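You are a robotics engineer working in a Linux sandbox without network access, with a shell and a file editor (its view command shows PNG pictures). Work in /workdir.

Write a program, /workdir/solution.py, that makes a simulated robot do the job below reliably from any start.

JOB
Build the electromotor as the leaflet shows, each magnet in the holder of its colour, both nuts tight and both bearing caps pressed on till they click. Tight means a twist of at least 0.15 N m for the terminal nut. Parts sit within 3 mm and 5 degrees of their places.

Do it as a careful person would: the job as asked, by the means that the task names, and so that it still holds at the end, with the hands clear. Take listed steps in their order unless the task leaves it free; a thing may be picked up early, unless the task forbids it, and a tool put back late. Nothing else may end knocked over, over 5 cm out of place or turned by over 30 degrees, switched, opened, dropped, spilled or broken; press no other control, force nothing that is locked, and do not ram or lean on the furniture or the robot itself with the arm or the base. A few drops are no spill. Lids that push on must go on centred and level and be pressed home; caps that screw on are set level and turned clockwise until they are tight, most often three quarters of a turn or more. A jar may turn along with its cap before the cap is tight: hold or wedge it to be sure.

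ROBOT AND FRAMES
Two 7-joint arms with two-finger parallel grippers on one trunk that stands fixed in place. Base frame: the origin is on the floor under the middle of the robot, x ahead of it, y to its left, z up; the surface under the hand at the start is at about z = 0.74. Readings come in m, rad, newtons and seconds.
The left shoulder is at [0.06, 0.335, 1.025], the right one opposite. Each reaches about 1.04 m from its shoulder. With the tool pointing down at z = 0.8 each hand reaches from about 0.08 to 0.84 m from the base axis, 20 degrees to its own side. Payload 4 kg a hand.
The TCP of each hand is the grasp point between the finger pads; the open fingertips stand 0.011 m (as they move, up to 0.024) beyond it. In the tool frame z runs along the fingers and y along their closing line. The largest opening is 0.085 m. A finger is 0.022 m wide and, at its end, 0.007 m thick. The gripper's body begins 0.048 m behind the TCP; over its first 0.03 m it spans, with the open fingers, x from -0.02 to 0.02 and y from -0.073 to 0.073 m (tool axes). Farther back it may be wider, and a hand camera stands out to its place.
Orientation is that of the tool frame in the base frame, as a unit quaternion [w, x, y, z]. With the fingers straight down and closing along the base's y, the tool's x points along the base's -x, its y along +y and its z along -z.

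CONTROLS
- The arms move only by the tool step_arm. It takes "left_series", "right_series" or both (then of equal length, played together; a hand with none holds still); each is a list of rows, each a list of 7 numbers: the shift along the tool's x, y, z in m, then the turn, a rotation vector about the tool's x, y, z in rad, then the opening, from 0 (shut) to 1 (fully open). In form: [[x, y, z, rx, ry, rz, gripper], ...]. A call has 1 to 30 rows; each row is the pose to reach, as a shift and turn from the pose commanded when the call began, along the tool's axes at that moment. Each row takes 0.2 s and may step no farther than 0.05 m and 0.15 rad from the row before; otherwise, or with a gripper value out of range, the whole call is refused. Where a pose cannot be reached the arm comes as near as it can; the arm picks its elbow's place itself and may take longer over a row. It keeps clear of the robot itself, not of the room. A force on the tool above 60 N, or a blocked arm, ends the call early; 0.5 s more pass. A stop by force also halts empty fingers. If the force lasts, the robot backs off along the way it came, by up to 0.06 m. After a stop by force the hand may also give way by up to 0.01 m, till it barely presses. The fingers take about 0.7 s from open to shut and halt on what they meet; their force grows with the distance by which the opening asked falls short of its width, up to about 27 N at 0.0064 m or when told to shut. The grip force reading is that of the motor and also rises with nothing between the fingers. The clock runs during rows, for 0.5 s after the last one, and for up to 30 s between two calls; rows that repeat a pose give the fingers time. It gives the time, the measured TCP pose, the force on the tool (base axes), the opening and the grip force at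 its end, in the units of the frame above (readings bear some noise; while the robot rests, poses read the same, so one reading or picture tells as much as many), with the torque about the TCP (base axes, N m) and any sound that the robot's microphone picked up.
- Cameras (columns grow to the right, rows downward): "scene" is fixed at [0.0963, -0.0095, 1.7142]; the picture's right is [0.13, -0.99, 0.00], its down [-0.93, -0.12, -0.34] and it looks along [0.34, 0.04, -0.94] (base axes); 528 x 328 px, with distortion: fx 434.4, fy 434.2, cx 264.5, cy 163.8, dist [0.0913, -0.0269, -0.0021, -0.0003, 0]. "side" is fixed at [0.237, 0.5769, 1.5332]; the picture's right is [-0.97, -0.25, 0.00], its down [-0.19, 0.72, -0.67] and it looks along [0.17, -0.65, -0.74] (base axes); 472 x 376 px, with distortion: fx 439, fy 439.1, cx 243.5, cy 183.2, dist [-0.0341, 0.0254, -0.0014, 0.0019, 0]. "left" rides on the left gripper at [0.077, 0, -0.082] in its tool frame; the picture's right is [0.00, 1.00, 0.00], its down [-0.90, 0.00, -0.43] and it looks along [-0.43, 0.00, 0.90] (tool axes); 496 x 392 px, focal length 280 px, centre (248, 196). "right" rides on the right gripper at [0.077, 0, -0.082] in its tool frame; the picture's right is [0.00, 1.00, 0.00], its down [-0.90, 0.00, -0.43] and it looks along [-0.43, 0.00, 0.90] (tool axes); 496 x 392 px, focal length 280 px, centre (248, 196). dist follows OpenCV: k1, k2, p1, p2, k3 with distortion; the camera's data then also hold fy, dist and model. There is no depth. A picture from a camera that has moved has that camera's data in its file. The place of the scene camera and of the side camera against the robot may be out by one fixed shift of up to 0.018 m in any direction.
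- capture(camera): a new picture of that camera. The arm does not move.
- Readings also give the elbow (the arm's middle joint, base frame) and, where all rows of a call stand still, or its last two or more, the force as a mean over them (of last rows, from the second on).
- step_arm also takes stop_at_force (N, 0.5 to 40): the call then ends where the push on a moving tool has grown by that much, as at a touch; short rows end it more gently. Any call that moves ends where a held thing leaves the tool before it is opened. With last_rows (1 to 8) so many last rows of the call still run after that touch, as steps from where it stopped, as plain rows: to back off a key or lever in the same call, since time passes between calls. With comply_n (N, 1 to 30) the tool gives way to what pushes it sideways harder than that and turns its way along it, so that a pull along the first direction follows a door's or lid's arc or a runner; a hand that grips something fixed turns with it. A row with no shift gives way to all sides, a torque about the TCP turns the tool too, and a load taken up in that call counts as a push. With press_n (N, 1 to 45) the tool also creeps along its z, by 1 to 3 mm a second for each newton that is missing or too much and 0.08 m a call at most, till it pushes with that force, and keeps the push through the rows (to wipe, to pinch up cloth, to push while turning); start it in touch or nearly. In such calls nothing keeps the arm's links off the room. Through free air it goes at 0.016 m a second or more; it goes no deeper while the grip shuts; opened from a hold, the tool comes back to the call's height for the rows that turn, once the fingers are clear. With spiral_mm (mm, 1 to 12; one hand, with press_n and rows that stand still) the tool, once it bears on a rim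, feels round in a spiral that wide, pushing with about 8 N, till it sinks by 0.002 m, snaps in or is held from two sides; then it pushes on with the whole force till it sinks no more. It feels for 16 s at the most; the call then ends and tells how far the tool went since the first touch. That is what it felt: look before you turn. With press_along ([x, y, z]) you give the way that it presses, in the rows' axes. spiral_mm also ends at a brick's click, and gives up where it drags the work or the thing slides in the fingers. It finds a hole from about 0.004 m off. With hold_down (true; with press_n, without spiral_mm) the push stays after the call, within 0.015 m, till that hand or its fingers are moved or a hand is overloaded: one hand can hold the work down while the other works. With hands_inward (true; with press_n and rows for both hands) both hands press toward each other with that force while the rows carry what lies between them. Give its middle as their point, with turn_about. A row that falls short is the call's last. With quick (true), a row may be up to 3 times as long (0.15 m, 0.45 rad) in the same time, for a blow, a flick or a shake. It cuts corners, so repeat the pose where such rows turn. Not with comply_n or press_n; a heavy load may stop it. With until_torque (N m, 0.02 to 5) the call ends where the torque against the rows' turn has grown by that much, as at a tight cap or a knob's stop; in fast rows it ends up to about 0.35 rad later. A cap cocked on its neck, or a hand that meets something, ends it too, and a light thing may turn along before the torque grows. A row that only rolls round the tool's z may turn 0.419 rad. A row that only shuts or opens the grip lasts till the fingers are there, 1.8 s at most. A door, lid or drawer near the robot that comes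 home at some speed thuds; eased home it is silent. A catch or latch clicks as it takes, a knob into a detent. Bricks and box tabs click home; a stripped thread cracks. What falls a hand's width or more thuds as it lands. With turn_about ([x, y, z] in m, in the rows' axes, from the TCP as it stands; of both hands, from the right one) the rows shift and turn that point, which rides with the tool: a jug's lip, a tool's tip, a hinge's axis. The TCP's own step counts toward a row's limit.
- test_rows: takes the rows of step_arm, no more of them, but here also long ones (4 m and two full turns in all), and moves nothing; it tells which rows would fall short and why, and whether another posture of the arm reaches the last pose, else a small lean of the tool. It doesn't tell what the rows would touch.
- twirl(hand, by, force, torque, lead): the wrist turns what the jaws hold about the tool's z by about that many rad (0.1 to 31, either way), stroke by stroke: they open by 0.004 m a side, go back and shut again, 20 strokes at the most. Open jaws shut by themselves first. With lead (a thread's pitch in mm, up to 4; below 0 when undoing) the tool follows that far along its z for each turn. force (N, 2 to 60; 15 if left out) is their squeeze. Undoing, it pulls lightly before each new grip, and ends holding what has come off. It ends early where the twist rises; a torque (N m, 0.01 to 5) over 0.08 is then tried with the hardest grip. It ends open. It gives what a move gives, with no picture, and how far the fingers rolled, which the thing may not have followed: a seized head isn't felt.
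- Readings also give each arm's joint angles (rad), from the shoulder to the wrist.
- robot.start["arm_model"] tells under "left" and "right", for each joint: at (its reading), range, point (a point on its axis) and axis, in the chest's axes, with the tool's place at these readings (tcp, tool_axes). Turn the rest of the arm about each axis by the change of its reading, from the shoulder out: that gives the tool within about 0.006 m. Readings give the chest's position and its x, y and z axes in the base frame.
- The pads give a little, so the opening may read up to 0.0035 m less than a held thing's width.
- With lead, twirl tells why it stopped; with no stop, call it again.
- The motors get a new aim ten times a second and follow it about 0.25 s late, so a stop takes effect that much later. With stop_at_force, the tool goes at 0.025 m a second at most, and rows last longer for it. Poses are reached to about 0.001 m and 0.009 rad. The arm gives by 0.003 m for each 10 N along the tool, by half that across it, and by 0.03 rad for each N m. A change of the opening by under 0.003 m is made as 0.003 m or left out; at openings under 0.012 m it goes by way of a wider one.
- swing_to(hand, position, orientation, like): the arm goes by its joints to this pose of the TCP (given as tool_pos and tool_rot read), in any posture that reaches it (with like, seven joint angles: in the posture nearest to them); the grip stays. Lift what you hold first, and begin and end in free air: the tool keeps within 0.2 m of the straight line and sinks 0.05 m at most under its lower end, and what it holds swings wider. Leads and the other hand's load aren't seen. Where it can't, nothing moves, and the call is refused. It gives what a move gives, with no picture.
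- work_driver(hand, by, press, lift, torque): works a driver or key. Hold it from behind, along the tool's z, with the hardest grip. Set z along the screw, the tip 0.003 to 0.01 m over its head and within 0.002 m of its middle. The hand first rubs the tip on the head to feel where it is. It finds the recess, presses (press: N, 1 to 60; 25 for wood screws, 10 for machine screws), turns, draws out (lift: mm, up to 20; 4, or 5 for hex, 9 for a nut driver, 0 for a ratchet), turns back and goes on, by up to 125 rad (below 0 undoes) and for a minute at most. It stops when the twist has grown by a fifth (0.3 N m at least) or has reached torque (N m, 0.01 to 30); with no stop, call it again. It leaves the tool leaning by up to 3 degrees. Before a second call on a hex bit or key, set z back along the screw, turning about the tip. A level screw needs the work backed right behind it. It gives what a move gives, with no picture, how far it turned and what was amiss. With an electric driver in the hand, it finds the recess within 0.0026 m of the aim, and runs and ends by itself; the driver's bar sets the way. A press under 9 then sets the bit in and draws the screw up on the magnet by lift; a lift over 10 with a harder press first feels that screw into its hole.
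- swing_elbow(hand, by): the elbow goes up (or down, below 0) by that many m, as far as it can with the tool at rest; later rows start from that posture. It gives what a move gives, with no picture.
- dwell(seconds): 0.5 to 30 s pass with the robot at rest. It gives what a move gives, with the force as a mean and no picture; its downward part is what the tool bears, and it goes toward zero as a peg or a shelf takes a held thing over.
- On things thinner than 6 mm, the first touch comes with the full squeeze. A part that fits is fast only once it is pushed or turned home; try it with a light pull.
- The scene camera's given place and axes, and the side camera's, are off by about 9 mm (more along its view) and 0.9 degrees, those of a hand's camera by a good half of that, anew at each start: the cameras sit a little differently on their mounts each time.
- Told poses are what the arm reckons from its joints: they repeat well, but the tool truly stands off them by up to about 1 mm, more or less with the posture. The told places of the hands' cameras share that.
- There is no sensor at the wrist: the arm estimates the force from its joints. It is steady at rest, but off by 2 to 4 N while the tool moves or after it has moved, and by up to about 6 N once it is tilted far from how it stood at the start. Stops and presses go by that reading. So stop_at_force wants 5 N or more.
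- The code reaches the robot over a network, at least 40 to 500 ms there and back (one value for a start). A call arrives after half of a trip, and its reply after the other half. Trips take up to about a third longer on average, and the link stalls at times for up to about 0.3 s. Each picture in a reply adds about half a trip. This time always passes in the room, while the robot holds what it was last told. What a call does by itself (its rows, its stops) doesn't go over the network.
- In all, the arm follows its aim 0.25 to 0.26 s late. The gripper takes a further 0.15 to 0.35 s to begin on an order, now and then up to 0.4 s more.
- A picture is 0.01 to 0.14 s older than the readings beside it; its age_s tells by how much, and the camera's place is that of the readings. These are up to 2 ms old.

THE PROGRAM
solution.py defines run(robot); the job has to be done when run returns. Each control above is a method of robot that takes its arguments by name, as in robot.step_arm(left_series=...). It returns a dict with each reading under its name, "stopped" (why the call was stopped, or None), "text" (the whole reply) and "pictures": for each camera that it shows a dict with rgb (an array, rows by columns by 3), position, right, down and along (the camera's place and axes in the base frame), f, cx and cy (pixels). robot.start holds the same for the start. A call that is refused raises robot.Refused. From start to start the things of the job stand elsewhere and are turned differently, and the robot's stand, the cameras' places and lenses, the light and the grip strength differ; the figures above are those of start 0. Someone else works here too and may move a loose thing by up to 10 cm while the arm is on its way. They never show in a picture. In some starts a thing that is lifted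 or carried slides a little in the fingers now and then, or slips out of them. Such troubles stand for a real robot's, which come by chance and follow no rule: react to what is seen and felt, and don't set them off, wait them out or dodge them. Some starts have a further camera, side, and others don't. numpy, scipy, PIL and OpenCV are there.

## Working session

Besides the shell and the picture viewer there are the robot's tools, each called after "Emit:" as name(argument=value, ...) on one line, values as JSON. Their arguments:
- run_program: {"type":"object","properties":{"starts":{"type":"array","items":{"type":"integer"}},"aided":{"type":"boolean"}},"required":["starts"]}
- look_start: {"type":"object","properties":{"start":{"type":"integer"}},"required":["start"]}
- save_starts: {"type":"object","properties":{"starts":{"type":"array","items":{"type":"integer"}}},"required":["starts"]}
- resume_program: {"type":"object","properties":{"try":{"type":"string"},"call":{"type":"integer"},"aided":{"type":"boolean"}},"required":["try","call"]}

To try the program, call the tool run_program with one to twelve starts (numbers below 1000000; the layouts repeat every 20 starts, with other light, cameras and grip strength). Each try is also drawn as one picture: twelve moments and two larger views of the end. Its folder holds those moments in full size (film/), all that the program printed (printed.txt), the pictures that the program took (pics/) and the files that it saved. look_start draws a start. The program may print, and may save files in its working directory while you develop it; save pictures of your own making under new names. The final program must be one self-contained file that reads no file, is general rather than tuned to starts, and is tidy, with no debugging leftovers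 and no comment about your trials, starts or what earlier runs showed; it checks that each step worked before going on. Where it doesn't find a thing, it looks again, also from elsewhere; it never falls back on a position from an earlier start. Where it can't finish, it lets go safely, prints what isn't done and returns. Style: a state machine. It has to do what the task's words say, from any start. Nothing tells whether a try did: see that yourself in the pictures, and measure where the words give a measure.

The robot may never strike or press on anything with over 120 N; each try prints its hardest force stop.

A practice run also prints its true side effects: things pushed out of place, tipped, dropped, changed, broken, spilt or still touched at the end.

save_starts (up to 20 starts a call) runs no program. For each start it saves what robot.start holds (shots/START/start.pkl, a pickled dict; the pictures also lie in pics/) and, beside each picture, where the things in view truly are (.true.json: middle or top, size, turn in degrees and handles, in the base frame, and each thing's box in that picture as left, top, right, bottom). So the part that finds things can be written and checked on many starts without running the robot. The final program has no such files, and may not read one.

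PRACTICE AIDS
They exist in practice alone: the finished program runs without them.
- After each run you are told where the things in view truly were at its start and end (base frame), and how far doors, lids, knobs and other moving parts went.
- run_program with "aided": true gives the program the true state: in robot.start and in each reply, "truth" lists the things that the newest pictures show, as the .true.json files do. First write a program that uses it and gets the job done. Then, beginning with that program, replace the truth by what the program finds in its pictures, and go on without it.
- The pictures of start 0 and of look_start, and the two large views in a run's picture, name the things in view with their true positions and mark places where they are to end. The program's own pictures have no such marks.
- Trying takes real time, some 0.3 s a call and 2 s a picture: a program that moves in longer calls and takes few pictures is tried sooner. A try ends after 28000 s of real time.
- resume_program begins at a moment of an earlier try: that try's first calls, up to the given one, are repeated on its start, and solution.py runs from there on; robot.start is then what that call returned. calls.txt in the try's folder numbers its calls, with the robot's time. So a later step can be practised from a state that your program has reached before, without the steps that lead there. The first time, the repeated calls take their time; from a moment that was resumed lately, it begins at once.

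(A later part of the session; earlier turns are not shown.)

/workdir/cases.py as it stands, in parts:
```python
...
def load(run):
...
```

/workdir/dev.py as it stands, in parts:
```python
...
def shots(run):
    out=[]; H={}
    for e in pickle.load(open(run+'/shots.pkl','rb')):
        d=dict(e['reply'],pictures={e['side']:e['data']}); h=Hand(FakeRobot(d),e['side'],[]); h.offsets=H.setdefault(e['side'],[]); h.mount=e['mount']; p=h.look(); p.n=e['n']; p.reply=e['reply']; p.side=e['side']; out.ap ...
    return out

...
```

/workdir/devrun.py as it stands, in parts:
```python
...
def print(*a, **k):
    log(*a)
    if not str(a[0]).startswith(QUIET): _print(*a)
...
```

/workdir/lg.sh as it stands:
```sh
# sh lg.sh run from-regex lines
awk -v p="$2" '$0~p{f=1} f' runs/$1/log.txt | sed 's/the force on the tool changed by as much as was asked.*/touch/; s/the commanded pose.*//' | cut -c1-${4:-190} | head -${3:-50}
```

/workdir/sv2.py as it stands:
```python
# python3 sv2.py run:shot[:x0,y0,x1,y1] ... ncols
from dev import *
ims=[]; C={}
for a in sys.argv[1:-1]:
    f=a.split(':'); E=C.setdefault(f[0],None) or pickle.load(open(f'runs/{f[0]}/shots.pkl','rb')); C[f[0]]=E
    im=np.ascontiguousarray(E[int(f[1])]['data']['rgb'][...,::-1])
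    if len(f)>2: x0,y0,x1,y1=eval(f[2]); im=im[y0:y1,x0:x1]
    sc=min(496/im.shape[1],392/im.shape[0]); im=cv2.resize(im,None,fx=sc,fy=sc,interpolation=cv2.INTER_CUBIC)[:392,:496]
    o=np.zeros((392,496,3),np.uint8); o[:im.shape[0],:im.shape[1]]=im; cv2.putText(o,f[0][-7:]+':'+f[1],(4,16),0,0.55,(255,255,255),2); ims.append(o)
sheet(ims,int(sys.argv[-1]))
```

Emit:
run_program(starts=[77,75,91,97,108,113], aided=true)

```text
start 77: the program ran to its end; ended at 1412 s after 608 calls; force stops 0; side effects: none; picture: runs/034_start77/film.png
truly, at the start (base frame, m): bearing post middle [0.39, 0.37, 0.789], turned -90.0 degrees; bearing post middle [0.39, 0.305, 0.789], turned -90.0 degrees; wound armature middle [0.56, -0.073, 0.787], turned 0.0 degrees; red magnet block middle [0.54, 0.375, 0.785], turned -90.0 degrees; blue magnet block middle [0.54, 0.3, 0.785], turned -90.0 degrees; brush holder middle [0.444, -0.015, 0.79], turned -90.0 degrees; brush holder middle [0.444, -0.07, 0.79], turned -90.0 degrees; bearing cap middle [0.46, 0.37, 0.772], turned -90.0 degrees; bearing cap middle [0.46, 0.305, 0.772], turned -90.0 degrees; terminal nut middle [0.38, -0.13, 0.772], turned -90.0 degrees; terminal nut middle [0.445, -0.13, 0.772], turned -90.0 degrees; motor base middle [0.47, 0.135, 0.786], turned -90.0 degrees; electromotor board middle [0.475, 0.125, 0.765], turned -90.0 degrees; electromotor leaflet middle [0.79, 0.217, 0.873], turned -106.0 degrees
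truly, at the end (base frame, m): bearing post middle [0.471, 0.19, 0.805], turned -90.0 degrees; bearing post middle [0.471, 0.077, 0.805], turned -90.0 degrees; wound armature middle [0.471, 0.137, 0.819], turned 0.0 degrees; red magnet block middle [0.445, 0.145, 0.815], turned 90.0 degrees; blue magnet block middle [0.496, 0.145, 0.815], turned -89.0 degrees; brush holder middle [0.441, 0.097, 0.806], turned -90.0 degrees; brush holder middle [0.501, 0.097, 0.806], turned 90.0 degrees; bearing cap middle [0.471, 0.19, 0.832], turned 90.0 degrees; bearing cap middle [0.471, 0.077, 0.832], turned -90.0 degrees; terminal nut middle [0.515, 0.097, 0.8], turned -178.0 degrees; terminal nut middle [0.427, 0.097, 0.8], turned -121.0 degrees; motor base middle [0.471, 0.135, 0.786], turned -90.0 degrees; electromotor board middle [0.475, 0.125, 0.765], turned -90.0 degrees; electromotor leaflet middle [0.79, 0.217, 0.873], turned -106.0 degrees
robot time 1411.6 real 942 calls 608
elbows [ 0.29 -0.48]

start 75: the program ran to its end; ended at 1000 s after 457 calls; force stops 0; side effects: none; picture: runs/034_start75/film.png
truly, at the start (base frame, m): bearing post middle [0.34, 0.37, 0.789], turned -90.0 degrees; bearing post middle [0.34, 0.305, 0.789], turned -90.0 degrees; wound armature middle [0.51, -0.073, 0.787], turned 0.0 degrees; red magnet block middle [0.49, 0.375, 0.785], turned -90.0 degrees; blue magnet block middle [0.49, 0.3, 0.785], turned -90.0 degrees; brush holder middle [0.394, -0.015, 0.79], turned -90.0 degrees; brush holder middle [0.394, -0.07, 0.79], turned -90.0 degrees; bearing cap middle [0.41, 0.37, 0.772], turned -90.0 degrees; bearing cap middle [0.41, 0.305, 0.772], turned -90.0 degrees; terminal nut middle [0.33,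 -0.13, 0.772], turned -90.0 degrees; terminal nut middle [0.395, -0.13, 0.772], turned -90.0 degrees; motor base middle [0.42, 0.135, 0.786], turned -90.0 degrees; electromotor board middle [0.425, 0.125, 0.765], turned -90.0 degrees; electromotor leaflet middle [0.743, 0.059, 0.873], turned -106.0 degrees
truly, at the end (base frame, m): bearing post middle [0.421, 0.19, 0.805], turned -90.0 degrees; bearing post middle [0.421, 0.077, 0.805], turned -90.0 degrees; wound armature middle [0.421, 0.137, 0.819], turned 180.0 degrees; red magnet block middle [0.395, 0.145, 0.815], turned -91.0 degrees; blue magnet block middle [0.447, 0.146, 0.815], turned -90.0 degrees; brush holder middle [0.391, 0.098, 0.806], turned -90.0 degrees; brush holder middle [0.451, 0.098, 0.806], turned 90.0 degrees; bearing cap middle [0.421, 0.19, 0.832], turned 89.0 degrees; bearing cap middle [0.421, 0.077, 0.832], turned -90.0 degrees; terminal nut middle [0.465, 0.097, 0.8], turned 175.0 degrees; terminal nut middle [0.377, 0.098, 0.8], turned 76.0 degrees; motor base middle [0.421, 0.135, 0.786], turned -90.0 degrees; electromotor board middle [0.425, 0.125, 0.765], turned -90.0 degrees; electromotor leaflet middle [0.743, 0.059, 0.873], turned -106.0 degrees
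robot time 999.9 real 677 calls 457
elbows [ 0.32 -0.39]

start 91: the program ran to its end; ended at 254 s after 128 calls; force stops 0; side effects: none; picture: runs/034_start91/film.png
truly, at the start (base frame, m): bearing post middle [0.34, 0.32, 0.789], turned -90.0 degrees; bearing post middle [0.34, 0.255, 0.789], turned -90.0 degrees; wound armature middle [0.51, -0.123, 0.787], turned 0.0 degrees; red magnet block middle [0.49, 0.325, 0.785], turned -90.0 degrees; blue magnet block middle [0.49, 0.25, 0.785], turned -90.0 degrees; brush holder middle [0.394, -0.065, 0.79], turned -90.0 degrees; brush holder middle [0.394, -0.12, 0.79], turned -90.0 degrees; bearing cap middle [0.41, 0.32, 0.772], turned -90.0 degrees; bearing cap middle [0.41, 0.255, 0.772], turned -90.0 degrees; terminal nut middle [0.33, -0.18, 0.772], turned -90.0 degrees; terminal nut middle [0.395, -0.18, 0.772], turned -90.0 degrees; electromotor leaflet middle [0.72, 0.045, 0.873], turned -94.0 degrees; motor base middle [0.42, 0.085, 0.786], turned -90.0 degrees; electromotor board middle [0.425, 0.075, 0.765], turned -90.0 degrees
truly, at the end (base frame, m): bearing post middle [0.34, 0.32, 0.789], turned -90.0 degrees; bearing post middle [0.351, 0.246, 0.789], turned 89.0 degrees; wound armature middle [0.51, -0.123, 0.787], turned 0.0 degrees; red magnet block middle [0.49, 0.325, 0.785], turned -90.0 degrees; blue magnet block middle [0.49, 0.25, 0.785], turned -90.0 degrees; brush holder middle [0.394, -0.065, 0.79], turned -90.0 degrees; brush holder middle [0.394, -0.12, 0.79], turned -90.0 degrees; bearing cap middle [0.41, 0.32, 0.772], turned -90.0 degrees; bearing cap middle [0.41, 0.255, 0.772], turned -90.0 degrees; terminal nut middle [0.33, -0.18,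 0.772], turned -90.0 degrees; terminal nut middle [0.395, -0.18, 0.772], turned -90.0 degrees; motor base middle [0.42, 0.085, 0.786], turned -90.0 degrees; electromotor board middle [0.425, 0.075, 0.765], turned -90.0 degrees; electromotor leaflet middle [0.72, 0.045, 0.873], turned -94.0 degrees
not done: bearing post
not done: bearing post
not done: brush holder
not done: brush holder
not done: terminal nut
not done: terminal nut
not done: armature
not done: bearing cap
not done: bearing cap
not done: red magnet
not done: blue magnet
robot time 253.7 real 192 calls 128
elbows [ 0.53 -0.43]

start 97: the program ran to its end; ended at 2150 s after 872 calls; force stops 0; side effects: none; picture: runs/034_start97/film.png
truly, at the start (base frame, m): bearing post middle [0.39, 0.37, 0.789], turned -90.0 degrees; bearing post middle [0.39, 0.305, 0.789], turned -90.0 degrees; wound armature middle [0.56, -0.073, 0.787], turned 0.0 degrees; red magnet block middle [0.54, 0.375, 0.785], turned -90.0 degrees; blue magnet block middle [0.54, 0.3, 0.785], turned -90.0 degrees; brush holder middle [0.444, -0.015, 0.79], turned -90.0 degrees; brush holder middle [0.444, -0.07, 0.79], turned -90.0 degrees; bearing cap middle [0.46, 0.37, 0.772], turned -90.0 degrees; bearing cap middle [0.46, 0.305, 0.772], turned -90.0 degrees; terminal nut middle [0.38, -0.13, 0.772], turned -90.0 degrees; terminal nut middle [0.445, -0.13, 0.772], turned -90.0 degrees; motor base middle [0.47, 0.135, 0.786], turned -90.0 degrees; electromotor board middle [0.475, 0.125, 0.765], turned -90.0 degrees; electromotor leaflet middle [0.79, 0.217, 0.873], turned -106.0 degrees
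truly, at the end (base frame, m): bearing post middle [0.471, 0.19, 0.805], turned -90.0 degrees; bearing post middle [0.47, 0.077, 0.805], turned -90.0 degrees; wound armature middle [0.471, 0.137, 0.819], turned 0.0 degrees; red magnet block middle [0.444, 0.145, 0.815], turned -91.0 degrees; blue magnet block middle [0.497, 0.145, 0.815], turned 90.0 degrees; brush holder middle [0.44, 0.097, 0.806], turned -90.0 degrees; brush holder middle [0.5, 0.097, 0.806], turned 91.0 degrees; bearing cap middle [0.47, 0.077, 0.832], turned 90.0 degrees; bearing cap middle [0.471, 0.19, 0.832], turned 89.0 degrees; terminal nut middle [0.514, 0.097, 0.8], turned 170.0 degrees; terminal nut middle [0.426, 0.097, 0.8], turned -27.0 degrees; motor base middle [0.47, 0.135, 0.786], turned -90.0 degrees; electromotor board middle [0.475, 0.125, 0.765], turned -90.0 degrees; electromotor leaflet middle [0.79, 0.217, 0.873], turned -106.0 degrees
robot time 2150.2 real 1413 calls 872
elbows [ 0.58 -0.41]

start 108: the program ran to its end; ended at 1138 s after 504 calls; force stops 0; side effects: none; picture: runs/034_start108/film.png
truly, at the start (base frame, m): bearing post middle [0.34, 0.27, 0.789], turned -90.0 degrees; bearing post middle [0.34, 0.205, 0.789], turned -90.0 degrees; wound armature middle [0.51, -0.173, 0.787], turned 0.0 degrees; red magnet block middle [0.49, 0.275, 0.785], turned -90.0 degrees; blue magnet block middle [0.49, 0.2, 0.785], turned -90.0 degrees; brush holder middle [0.394, -0.115, 0.79], turned -90.0 degrees; brush holder middle [0.394, -0.17, 0.79], turned -90.0 degrees; bearing cap middle [0.41, 0.27, 0.772], turned -90.0 degrees; bearing cap middle [0.41, 0.205, 0.772], turned -90.0 degrees; terminal nut middle [0.33, -0.23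, 0.772], turned -90.0 degrees; terminal nut middle [0.395, -0.23, 0.772], turned -90.0 degrees; electromotor leaflet middle [0.739, -0.033, 0.873], turned -90.0 degrees; motor base middle [0.42, 0.035, 0.786], turned -90.0 degrees; electromotor board middle [0.425, 0.025, 0.765], turned -90.0 degrees
truly, at the end (base frame, m): bearing post middle [0.42, 0.09, 0.805], turned -89.0 degrees; bearing post middle [0.42, -0.023, 0.805], turned -90.0 degrees; wound armature middle [0.42, 0.037, 0.819], turned 0.0 degrees; red magnet block middle [0.394, 0.045, 0.815], turned -89.0 degrees; blue magnet block middle [0.446, 0.045, 0.815], turned -90.0 degrees; brush holder middle [0.451, -0.003, 0.806], turned 91.0 degrees; brush holder middle [0.39, -0.003, 0.806], turned -90.0 degrees; bearing cap middle [0.42, 0.09, 0.832], turned -89.0 degrees; bearing cap middle [0.42, -0.023, 0.832], turned -90.0 degrees; terminal nut middle [0.464, -0.003, 0.8], turned -150.0 degrees; terminal nut middle [0.376, -0.003, 0.8], turned -119.0 degrees; motor base middle [0.42, 0.035, 0.786], turned -90.0 degrees; electromotor board middle [0.425, 0.025, 0.765], turned -90.0 degrees; electromotor leaflet middle [0.739, -0.033, 0.873], turned -90.0 degrees
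robot time 1137.8 real 769 calls 504
elbows [ 0.33 -0.42]

start 113: the program ran to its end; ended at 1180 s after 558 calls; force stops 0; side effects: none; picture: runs/034_start113/film.png
truly, at the start (base frame, m): bearing post middle [0.39, 0.22, 0.789], turned -90.0 degrees; bearing post middle [0.39, 0.155, 0.789], turned -90.0 degrees; wound armature middle [0.56, -0.223, 0.787], turned 0.0 degrees; red magnet block middle [0.54, 0.225, 0.785], turned -90.0 degrees; blue magnet block middle [0.54, 0.15, 0.785], turned -90.0 degrees; brush holder middle [0.444, -0.165, 0.79], turned -90.0 degrees; brush holder middle [0.444, -0.22, 0.79], turned -90.0 degrees; bearing cap middle [0.46, 0.22, 0.772], turned -90.0 degrees; bearing cap middle [0.46, 0.155, 0.772], turned -90.0 degrees; terminal nut middle [0.38, -0.28, 0.772], turned -90.0 degrees; terminal nut middle [0.445, -0.28, 0.772], turned -90.0 degrees; motor base middle [0.47, -0.015, 0.786], turned -90.0 degrees; electromotor board middle [0.475, -0.025, 0.765], turned -90.0 degrees; electromotor leaflet middle [0.76, -0.077, 0.873], turned -91.0 degrees
truly, at the end (base frame, m): bearing post middle [0.47, 0.04, 0.805], turned -90.0 degrees; bearing post middle [0.47, -0.073, 0.805], turned -90.0 degrees; wound armature middle [0.47, -0.014, 0.819], turned 0.0 degrees; red magnet block middle [0.444, -0.005, 0.815], turned -90.0 degrees; blue magnet block middle [0.496, -0.005, 0.815], turned -90.0 degrees; brush holder middle [0.44, -0.053, 0.806], turned -90.0 degrees; brush holder middle [0.5, -0.052, 0.806], turned 90.0 degrees; bearing cap middle [0.47, 0.04, 0.832], turned -90.0 degrees; bearing cap middle [0.47, -0.073, 0.832], turned -90.0 degrees; terminal nut middle [0.514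, -0.053, 0.8], turned -148.0 degrees; terminal nut middle [0.426, -0.053, 0.8], turned -104.0 degrees; motor base middle [0.47, -0.015, 0.786], turned -90.0 degrees; electromotor board middle [0.475, -0.025, 0.765], turned -90.0 degrees; electromotor leaflet middle [0.76, -0.077, 0.873], turned -91.0 degrees
robot time 1180.3 real 820 calls 558
elbows [ 0.64 -0.39]
```

```bash
cd /workdir && sh lg.sh 034_start91 "DROP" 200 210 | grep -v "truth\|shot\|refine" | head -60; python3 - <<'E'
import pickle
print(len(pickle.load(open('/workdir/runs/034_start75/shots.pkl','rb'))))
E
python3 sv2.py 034_start75:-1 034_start75:-2 2
```

```text
120
```

View /workdir/v/a.png

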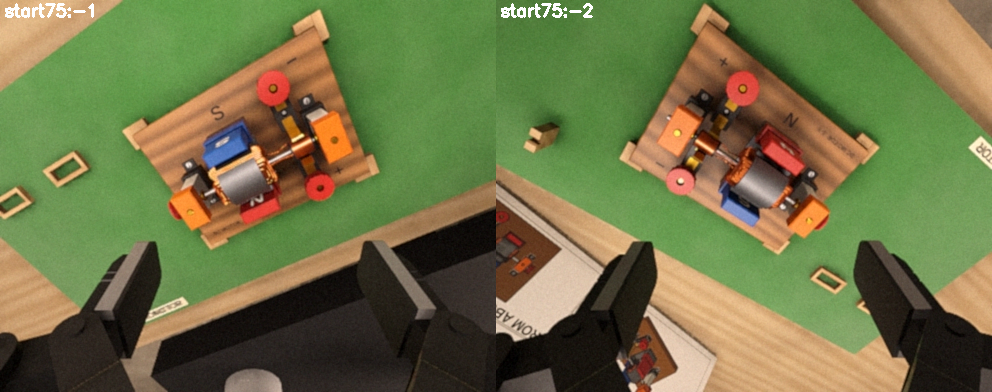

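```bash
cd /workdir && sh lg.sh 034_start91 "locate" 200 230 | grep -v "truth" | head -75
```

```text
locate call 0 t=0.0 bearing post left  open 85.2 wrist 135
   [1 shot 0]
   [2 shot 1]
calibrate call 2 t=0.0 bearing post left [ 20.5 234.6 323.9  -0.1  -0.    0. ] open 85.2 wrist 135
   [8 shot 2]
   [10 shot 3]
   [12 shot 4]
   [14 shot 5]
     refine mount_from_base base moved [ 0.47  0.13 -0.65  0.    0.    0.01] 0.95
   [16 shot 6]
     seen mature t0 [90, -210, 22] -0 s0.60; holder t0 [-26, -150, 25] -1 s0.75; holder t0 [-26, -205, 25] -1 s0.72; al nut t0 [-25, -265, 7] 0 s0.83; al nut t0 [-89, -265, 7] 0 s0.86
   [18 shot 7]
   [20 shot 8]
   [22 shot 9]
   [24 shot 10]
     refine mount_from_base base moved [-0.38 -0.8  -0.7  -0.    0.   -0.12] 0.92
   [26 shot 11]
     seen g post t0 [-80, 170, 24] 179 s0.84; ng cap t0 [-10, 170, 7] 0 s0.95; magnet t0 [70, 165, 20] 1 s0.73; ng cap t0 [-10, 235, 7] 1 s0.86; magnet t0 [70, 241, 20] 1 s0.58; g post t0 [-80, 235, 24] -0 s0.63
choose call 26 t=55.1 bearing post left [  23.9  270.5  220.4    0.2    0.2 -179.8] open 85.2 wrist -30
approach call 26 t=55.1 bearing post left [  23.9  270.5  220.4    0.2    0.2 -179.8] open 85.2 wrist -30
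   [28 shot 12]
     seen ng cap t0 [-10, 235, 7] 1 s0.91; ng cap t0 [-10, 170, 7] 179 s0.92; g post t0 [-80, 170, 24] 179 s0.89; g post t0 [-80, 235, 24] -0 s0.83
grasp call 28 t=58.9 bearing post left [-79.2 169.8 113.1  -0.    0.3 179.7] open 28.4 wrist -55
   [31 shot 13]
     refine grasp part moved [-0.46 -0.01  0.79  0.    0.    0.51] 0.96
     refine grasp part moved [ 0.15 -0.06  0.36  0.   -0.78 -0.01] 0.96
   [33 shot 14]
     refine grasp part moved [-0.02 -0.48  0.    0.    0.    0.  ] 0.89
align call 33 t=66.0 bearing post left [-79.2 170.2  47.3   0.1  -0.5 179.7] open 12.0 wrist -67
   [35 step_arm t=70.8] left hand out of reach, approached as far as the arm can: row 9 (row 9: joint 1 at its end (1 is at the shoulder); short by 0.012 m and 0.0 rad)
trouble: the left arm can't reach its goal
recover call 35 t=70.8 bearing post left [ -3.6 -46.7 109.5  -0.4  -0.5 179.8] open 12.0 wrist -94
align call 36 t=72.0 bearing post left [ -3.7 -46.4 109.8  -0.4  -0.5 179.8] open 12.0 wrist -94
   [37 step_arm t=72.9] left hand out of reach, approached as far as the arm can: row 1 (row 1: joint 1 at its end (1 is at the shoulder); short by 0.011 m and 0.017 rad)
trouble: the left arm can't reach its goal
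recover call 37 t=72.9 bearing post left [ -1.7 -47.4 109.6  -0.4  -0.5 179.8] open 12.0 wrist -93
align call 38 t=74.0 bearing post left [ -1.7 -47.4 109.8  -0.4  -0.5 179.8] open 12.0 wrist -93
   [39 step_arm t=74.9] left hand out of reach, approached as far as the arm can: row 1 (row 1: joint 1 at its end (1 is at the shoulder); short by 0.01 m and 0.017 rad)
trouble: the left arm can't reach its goal
recover call 39 t=74.9 bearing post left [  -0.7  -48.3  109.5    0.6   -0.4 -179.7] open 12.0 wrist -94
set_down call 40 t=76.1 bearing post left [  -0.6  -48.1  109.6    0.6   -0.4 -179.7] open 12.0 wrist -94
   [41 shot 15]
     in hand [-0.13 -0.05  0.07] [-0.13  0.17 -0.11] 0.99
   [42 test] every row is in reach
   [45 shot 16]
     in hand [ 0.   -0.07 -0.01] [-0.27  0.07 -0.14] 0.99
choose call 47 t=89.4 bearing post left [-69.7 189.7  46.4   0.1  -0.5 179.7] open 20.0 wrist -92
examine call 47 t=89.4 bearing post left [-69.7 189.7  46.4   0.1  -0.5 179.7] open 20.0 wrist -92
   [50 shot 17]
   [53 shot 18]
   [55 shot 19]
     seen ng cap t0 [-10, 235, 7] -0 s0.92; ng cap t0 [-10, 170, 7] -1 s0.85; g post t0 [-70, 190, 24] -1 s0.94; g post t0 [-80, 235, 24] -0 s0.87
     solved [-71. 190.  24.] from [-70. 190.  24.] tilt 0 s0.89
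plan call 55 t=106.8 bearing post left [-69.  190.2 122.9   0.5  -0.3 168.1] open 85.2 wrist -64
grasp call 55 t=106.8 bearing post left [-69.  190.2 122.9   0.5  -0.3 168.1] open 85.2 wrist -64
   [58 shot 20]
     refine grasp part moved [-0.08 -0.07 -0.12 -0.   -0.    0.22] 0.91
     refine grasp part moved [-0.54 -0.09  1.09  0.06 -0.86  0.34] 0.96
   [60 shot 21]
     refine grasp part moved [-0.12 -0.09  0.   -0.   -0.    0.66] 1.0
align call 60 t=119.1 bearing post left [-70.5 190.   47.6   0.3  -0.3 179.4] open 12.0 wrist -83
   [62 step_arm t=124.0] left hand out of reach, approached as far as the arm can: row 9 (row 9: joint 1 at its end (1 is at the shoulder); short by 0.01 m and 0.0 rad)
trouble: the left arm can't reach its goal
recover call 62 t=124.0 bearing post left [ -1.9 -48.  110.4   0.1  -0.1 179.5] open 12.0 wrist -92
align call 63 t=125.1 bearing post left [ -1.9 -47.6 110.7   0.1  -0.1 179.5] open 12.0 wrist -92
   [64 step_arm t=126.2] left hand out of reach, approached as far as the arm can: row 1 (row 1: joint 1 at its end (1 is at the shoulder); short by 0.01 m and 0.017 rad)
trouble: the left arm can't reach its goal
recover call 64 t=126.2 bearing post left [ -1.3 -48.5 111.4   0.1  -0.1 179.5] open 12.0 wrist -91
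align call 65 t=127.3 bearing post left [ -1.1 -48.5 111.6   0.1  -0.1 179.5] open 12.0 wrist -91
   [66 step_arm t=128.2] left hand out of reach, approached as far as the arm can: row 1 (row 1: joint 1 at its end (1 is at the shoulder); short by 0.009 m and 0.017 rad)
trouble: the left arm can't reach its goal
recover call 66 t=128.2 bearing post left [  0.1 -49.6 111.5   0.1  -0.1 179.5] open 12.0 wrist -91
set_down call 67 t=129.4 bearing post left [  0.2 -49.6 111.6   0.1  -0.1 179.5] open 12.0 wrist -91
   [68 shot 22]
     in hand [-0.29  0.    0.27] [0.02 0.13 0.28] 0.99
```

```bash
cd /workdir && wc -l p1_core.py p2_kit.py p3_hand.py p4_see.py p4_turn.py p5_job.py && cat p1_core.py
```

```text
  363 p1_core.py
  144 p2_kit.py
  228 p3_hand.py
  429 p4_see.py
   49 p4_turn.py
  622 p5_job.py
 1835 total
"""Builds the electromotor of the leaflet, part by part.

The hand cameras find the base and the parts by fitting the kit's shapes to the edges in their
pictures. For each step of the leaflet, the state machine in Job runs through

    choose -> approach -> grasp -> align -> insert -> (screw -> tighten | click) -> release

A part that is missing, moved or has fallen over leads through search, examine, plan and set_down
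instead, and any trouble leads to recover. Poses are in m and rad; sizes and gaps are in mm.
"""
import functools
import itertools
import math

import cv2
import numpy as np
from scipy.ndimage import binary_fill_holes, map_coordinates
from scipy.spatial.transform import Rotation

MM = 0.001
DEG = math.pi / 180


# ---------------------------------------------------------------- poses (4 x 4 matrices)

def pose(x=0.0, y=0.0, z=0.0, rx=0.0, ry=0.0, rz=0.0):
    """Pose from a shift and a rotation vector."""
    T = np.eye(4)
    T[:3, :3] = cv2.Rodrigues(np.array([rx, ry, rz], float))[0]
    T[:3, 3] = x, y, z
    return T


def at(x=0.0, y=0.0, z=0.0, yaw=0.0):
    """Upright pose from millimetres and degrees."""
    return pose(x * MM, y * MM, z * MM, rz=yaw * DEG)


def inv(T):
    U = np.eye(4)
    U[:3, :3] = T[:3, :3].T
    U[:3, 3] = -T[:3, :3].T @ T[:3, 3]
    return U


def carry(T, points):
    return np.asarray(points) @ T[:3, :3].T + T[:3, 3]


def unpack(T):
    """Shift and rotation vector of a pose."""
    return np.r_[T[:3, 3], Rotation.from_matrix(T[:3, :3]).as_rotvec()]


def apart(a, b):
    """The distance between two points, in mm."""
    return np.linalg.norm(a - b) / MM


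def first(entry):
    return entry[0]


def yaw_of(T):
    return math.atan2(T[1, 0], T[0, 0])


def tilt_of(T):
    return math.acos(np.clip(T[2, 2], -1, 1))


def righting(direction, pivot):
    """The least turn about a point that makes a direction point up."""
    axis = np.cross(direction, [0, 0, 1])
    turn = axis * math.acos(np.clip(direction[2], -1, 1)) / max(np.linalg.norm(axis), 1e-9)
    return pose(*pivot, *turn) @ pose(*-pivot)


def straight(T):
    return righting(T[:3, 2], T[:3, 3]) @ T


def wrap(angle, period=2 * math.pi):
    return (angle + period / 2) % period - period / 2


# ---------------------------------------------------------------- shapes (given in mm)

def rect(length, width, z, x=0.0, y=0.0, cut=0.0):
    """Level rectangle, anticlockwise, its corners cut off by `cut`."""
    a, b = length / 2, width / 2
    ring = [(a, b), (-a, b), (-a, -b), (a, -b)]
    if cut:
        ring = [(a, b - cut), (a - cut, b), (cut - a, b), (-a, b - cut),
                (-a, cut - b), (cut - a, -b), (a - cut, -b), (a, cut - b)]
    return np.array([(x + u, y + v, z) for u, v in ring])


def circle(diameter, z, x=0.0, y=0.0, corners=20):
    t = np.arange(corners) * 2 * math.pi / corners
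    return np.c_[x + diameter / 2 * np.cos(t), y + diameter / 2 * np.sin(t), np.full(corners, z)]


def box(length, width, z0, z1, x=0.0, y=0.0, bevel=0.0):
    """A convex body is a stack of rings with the same number of corners."""
    if not bevel:
        return np.array([rect(length, width, z0, x, y), rect(length, width, z1, x, y)])
    small = length - 2 * bevel, width - 2 * bevel
    return np.array([rect(*small, z0, x, y, 0.05), rect(length, width, z0 + bevel, x, y, bevel),
                     rect(length, width, z1 - bevel, x, y, bevel), rect(*small, z1, x, y, 0.05)])


def rod(diameter, z0, z1, x=0.0, y=0.0, corners=20):
    return np.array([circle(diameter, z0, x, y, corners), circle(diameter, z1, x, y, corners)])


def along_y(body):
    """Lays an upright body down: its z becomes y."""
    return body[..., [1, 2, 0]]


def along_edges(edges, spacing):
    """Evenly spaced points on edges, and the number of the edge that each lies on."""
    span = edges[:, 1] - edges[:, 0]
    length = np.linalg.norm(span, axis=1)
    count = np.where(length < 0.5 * MM, 0, np.clip(np.round(length / (spacing * MM)), 1, 24)).astype(int)
    edge = np.repeat(np.arange(len(count)), count)
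    share = np.concatenate([[]] + [(np.arange(n) + 0.5) / n for n in count if n])
    return edges[edge, 0] + share[:, None] * span[edge], edge


class Shape:
    """Convex bodies and flat marks on them, with points along all their edges.

    `screens` are bodies that take up room and hide what is behind them, but whose edges are not
    looked for in pictures. `tints` names the shape's colours.
    """

    def __init__(self, bodies=(), marks=(), screens=(), tints="", spacing=1.5):
        self.hulls, self.corners, self.tints = [], [], set(tints.split())
        edges = [edge for body in bodies for edge in self._add(np.asarray(body) * MM)]
        solid = np.array(edges + [edge for body in screens for edge in self._add(np.asarray(body) * MM)])
        self.cloud = np.concatenate([along_edges(solid, 4)[0], *self.corners])
        self.middle = (self.cloud.min(0) + self.cloud.max(0)) / 2
        self.radius = np.linalg.norm(self.cloud - self.middle, axis=1).max()
        for ring in marks:
            normal = np.cross(ring[1] - ring[0], ring[2] - ring[1])
            normal = normal / np.linalg.norm(normal)
            edges += [(a * MM, b * MM, normal, 1.01 * normal) for a, b in zip(ring, np.roll(ring, -1, 0))]
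        self.edges = np.array(edges, float).reshape(-1, 4, 3)
        points, edge = along_edges(self.edges, spacing)
        real = ~(self._runs_on(points, *self.edges[edge, 2:].swapaxes(0, 1))
                 | self._runs_on(points, *self.edges[edge, :1:-1].swapaxes(0, 1)))
        self.points, self.edge = points[real], edge[real]
        span = self.edges[self.edge, 1] - self.edges[self.edge, 0]
        self.tangents = span / np.linalg.norm(span, axis=1, keepdims=True)
        self.faces = self.edges[self.edge, 2:]
        agree = (self.faces[:, 0] * self.faces[:, 1]).sum(1)
        self.crease = (agree < 0.4) | (agree > 1.005)

    def _add(self, rings):
        middle = rings.reshape(-1, 3).mean(0)
        following = np.roll(rings, -1, 1)
        sides = np.cross(following[1:] - rings[:-1], rings[1:] - following[:-1])
        ends = np.cross(rings[[0, -1]], following[[0, -1]]).sum(1)[:, None].repeat(rings.shape[1], 1)
        normals = np.concatenate([ends[:1], sides, ends[1:]])
        anchors = np.concatenate([rings[:1], rings])
        normals /= np.linalg.norm(normals, axis=2, keepdims=True)
        normals *= np.sign(((anchors - middle) * normals).sum(2, keepdims=True))
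        planes = np.concatenate([normals, (normals * anchors).sum(2, keepdims=True)], 2).reshape(-1, 4)
        radius = np.linalg.norm(rings - middle, axis=2).max()
        self.hulls.append((np.unique(planes.round(7), axis=0), middle, radius))
        self.corners.append(rings.reshape(-1, 3))
        layers, corners = rings.shape[:2]
        edges = [(rings[i, j], following[i, j], normals[i, j], normals[i + 1, j])
                 for i in range(layers) for j in range(corners)]
        return edges + [(rings[i, j], rings[i + 1, j], normals[i + 1, j], normals[i + 1, j - 1])
                        for i in range(layers - 1) for j in range(corners)]

    def _runs_on(self, points, buried, face):
        """Whether a face goes on flush beyond its edge, as the face of another body."""
        under, over = (self.contains(points + (0.3 * buried + side * face) * MM) for side in (-0.1, 0.1))
        return under & ~over

    def contains(self, points):
        return np.any([(points @ planes[:, :3].T < planes[:, 3]).all(1) for planes, _, _ in self.hulls], 0)

    def meets(self, eye, points, margin):
        """What share of the way from the eye to each point is free of the bodies, grown by `margin`."""
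        rays = points - eye
        unit = rays / np.linalg.norm(rays, axis=1, keepdims=True)
        free = np.ones(len(points))
        for planes, middle, radius in self.hulls:
            near = np.flatnonzero(np.linalg.norm(np.cross(unit, middle - eye), axis=1) < radius + 2 * abs(margin))
            rate = rays[near] @ planes[:, :3].T
            rate[np.abs(rate) < 1e-12] = 1e-12
            t = (planes[:, 3] + margin - planes[:, :3] @ eye) / rate
            enter, leave = np.where(rate < 0, t, 0).max(1, initial=0), np.where(rate > 0, t, 1).min(1, initial=1)
            free[near] = np.minimum(free[near], np.where(enter < leave, enter, 1))
        return free

    def hides(self, eye, points, margin):
        return self.meets(eye, points, margin) < 1

    def outline(self, eye):
        """Indices of the points that lie on an edge that shows from the eye."""
        front = ((eye - self.points)[:, None] * self.faces).sum(2) > 0
        index = np.flatnonzero((front[:, 0] != front[:, 1]) | (front.all(1) & self.crease))
        return index[~self.hides(eye, self.points[index], -0.02 * MM)]

    def distance(self, points, limit):
        """About how far the nearest point lies outside the bodies, up to `limit`."""
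        for planes, middle, radius in self.hulls:
            near = points[np.linalg.norm(points - middle, axis=1) < radius + limit]
            limit = min(limit, (near @ planes[:, :3].T - planes[:, 3]).max(1).min(initial=limit))
        return limit


def heights(things):
    """The heights of all corners of shapes at their places."""
    return np.concatenate([carry(place, corners)[:, 2] for shape, place in things for corners in shape.corners])


def clearance(shape, place, others, limit=8.0):
    """The gap in mm, up to `limit`, between a shape at a place and other shapes at theirs."""
    gap = limit * MM
    for other, other_place in others:
        between = inv(other_place) @ place
        if np.linalg.norm(carry(between, shape.middle) - other.middle) < shape.radius + other.radius + gap:
            gap = other.distance(carry(between, shape.cloud), gap)
            gap = shape.distance(carry(inv(between), other.cloud), gap)
    return gap / MM


# ---------------------------------------------------------------- fitting shapes to pictures

class Picture:
    """A pinhole picture that can be searched for edges."""

    def __init__(self, data):
        self.rgb = np.ascontiguousarray(data["rgb"])
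        self.f, self.centre = data["f"], np.array([data["cx"], data["cy"]]) - 0.5
        self.smooth = cv2.GaussianBlur(self.rgb.astype(np.float32), (0, 0), 0.6)
        self.size = np.array(self.rgb.shape[1::-1])
        self.told = np.eye(4)
        axes = np.c_[data["right"], data["down"], data["along"]]
        self.told[:3, :3] = Rotation.from_matrix(axes).as_matrix()
        self.told[:3, 3] = data["position"]

    def project(self, points):
        """Pixels of points that are given in the camera's frame."""
        return self.centre + self.f * points[..., :2] / np.maximum(points[..., 2:], 1e-3)

    def inside(self, pixels, border=3):
        return ((pixels >= border) & (pixels < self.size - border)).all(-1)

    def colours(self, pixels):
        where = np.moveaxis(pixels[..., ::-1], -1, 0)
        return np.stack([map_coordinates(self.smooth[..., c], where, order=1, mode="nearest")
                         for c in range(3)], -1)

    def slopes(self):
        """The change of each colour at each pixel, to the right and downward."""
        return np.stack(np.gradient(self.smooth, axis=(1, 0)), -1)

    def contrast(self, pixels, normals, reach):
        """Offsets along the normals, and the colour change per pixel at each of them."""
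        offsets = np.arange(-math.ceil(2 * reach) - 2, math.ceil(2 * reach) + 3) / 2
        line = pixels[:, None] + offsets[None, :, None] * normals[:, None]
        beside = (normals[:, ::-1] * [1, -1])[:, None]
        profile = sum(self.colours(line + side * beside) for side in (-1, 0, 1)) / 3
        return offsets[1:-1], np.linalg.norm(profile[:, 2:] - profile[:, :-2], axis=2)

    def edges_near(self, pixels, normals, reach):
        """Offset along each normal to the likeliest edge, and that edge's strength (0 for none)."""
        offsets, change = self.contrast(pixels, normals, reach)
        before, here, after = change[:, :-2], change[:, 1:-1], change[:, 2:]
        peaks = np.where((here >= before) & (here > after) & (here > 5), here, 0)
        best = np.argmax(np.sqrt(peaks) * np.exp(-(offsets[1:-1] / reach) ** 2), 1)
        pick = np.arange(len(best)), best
        bend = np.minimum(before[pick] - 2 * here[pick] + after[pick], -1e-6)
        fine = np.clip(0.25 * (before[pick] - after[pick]) / bend, -0.25, 0.25)
        return offsets[1:-1][best] + fine, peaks[pick]


class Sight:
    """The edges of one shape as they should show in one picture.

    `seen` is the shape's pose in the camera's frame; `others` lists shapes that may be in the
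    way, with their poses in that frame.
    """

    def __init__(self, picture, shape, seen, others=()):
        self.picture = picture
        index = shape.outline(inv(seen)[:3, 3])
        points = carry(seen, shape.points[index])
        keep = picture.inside(picture.project(points)) & (points[:, 2] > 0.02)
        for other, other_seen in others:
            back = inv(other_seen)
            keep &= ~other.hides(back[:3, 3], carry(back, points), 0.5 * MM)
        self.index, points = index[keep], points[keep]
        self.points = shape.points[self.index]
        self.pixels = picture.project(points)
        ahead = picture.project(points + 0.1 * MM * shape.tangents[self.index] @ seen[:3, :3].T) - self.pixels
        self.normals = ahead[:, ::-1] * [1, -1] / np.maximum(np.linalg.norm(ahead, axis=1, keepdims=True), 1e-9)
        self.offsets = self.weights = np.zeros(len(points))

    def match(self, reach):
        """Pairs each point with an edge of the picture."""
        self.offsets, strength = self.picture.edges_near(self.pixels, self.normals, reach)
        self.weights = np.minimum(strength / 25, 1)
        return self

    def slide(self, reach):
        """Pairs the points with the picture by the one shift that puts most of them on edges."""
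        steps = np.arange(-reach, reach + 0.5)
        shifts = np.stack(np.meshgrid(steps, steps), -1).reshape(-1, 2)
        offsets, change = self.picture.contrast(self.pixels, self.normals, 1.5 * reach)
        column = np.rint(2 * (shifts @ self.normals.T - offsets[0])).astype(int)
        worth = np.sqrt(np.minimum(change, 60))[np.arange(len(self.pixels)), column].sum(1)
        self.offsets = self.normals @ shifts[np.argmax(worth)]
        self.weights = np.ones(len(self.pixels))
        return self

    def misfit(self, seen):
        moved = self.picture.project(carry(seen, self.points)) - self.pixels
        return (moved * self.normals).sum(1) - self.offsets

    def support(self):
        """Share of the points that lie on an edge of the picture."""
        if len(self.pixels) < 12:
            return 0.0
        self.match(2)
        return float(np.mean((self.weights > 0.25) & (np.abs(self.offsets) < 1)))


def fit(scene, spread, reaches=(4, 3, 2, 1.5), slide=0):
    """Finds the numbers that lay a scene's edges on those of its pictures.

    `scene(numbers)` lists the arguments of a Sight for each shape and picture. The numbers start
    at zero, and `spread` tells how far each is expected to stray from there.
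    """
    spread = np.asarray(spread, float)
    free = np.flatnonzero(spread)
    numbers = np.zeros(len(spread))
    for reach in ([0] if slide else []) + list(reaches):
        sights = [Sight(*term) for term in scene(numbers)]
        sights = [s.match(reach) if reach else s.slide(slide) for s in sights]
        weights = np.concatenate([s.weights for s in sights])

        def misfit(values):
            return np.concatenate([s.misfit(term[2]) for s, term in zip(sights, scene(values))])

        error = misfit(numbers)
        slope = np.stack([(misfit(numbers + 1e-5 * np.eye(len(spread))[k]) - error) / 1e-5 * spread[k]
                          for k in free], 1)
        step = np.zeros(len(free))
        for _ in range(5):
            trust = weights / (1 + ((error + slope @ step) / (reach / 3 or 5)) ** 2)
            step = -np.linalg.solve(slope.T @ (slope * trust[:, None]) + np.eye(len(free)),
                                    slope.T @ (error * trust) + numbers[free] / spread[free])
        numbers[free] += step * spread[free]
    return numbers
```

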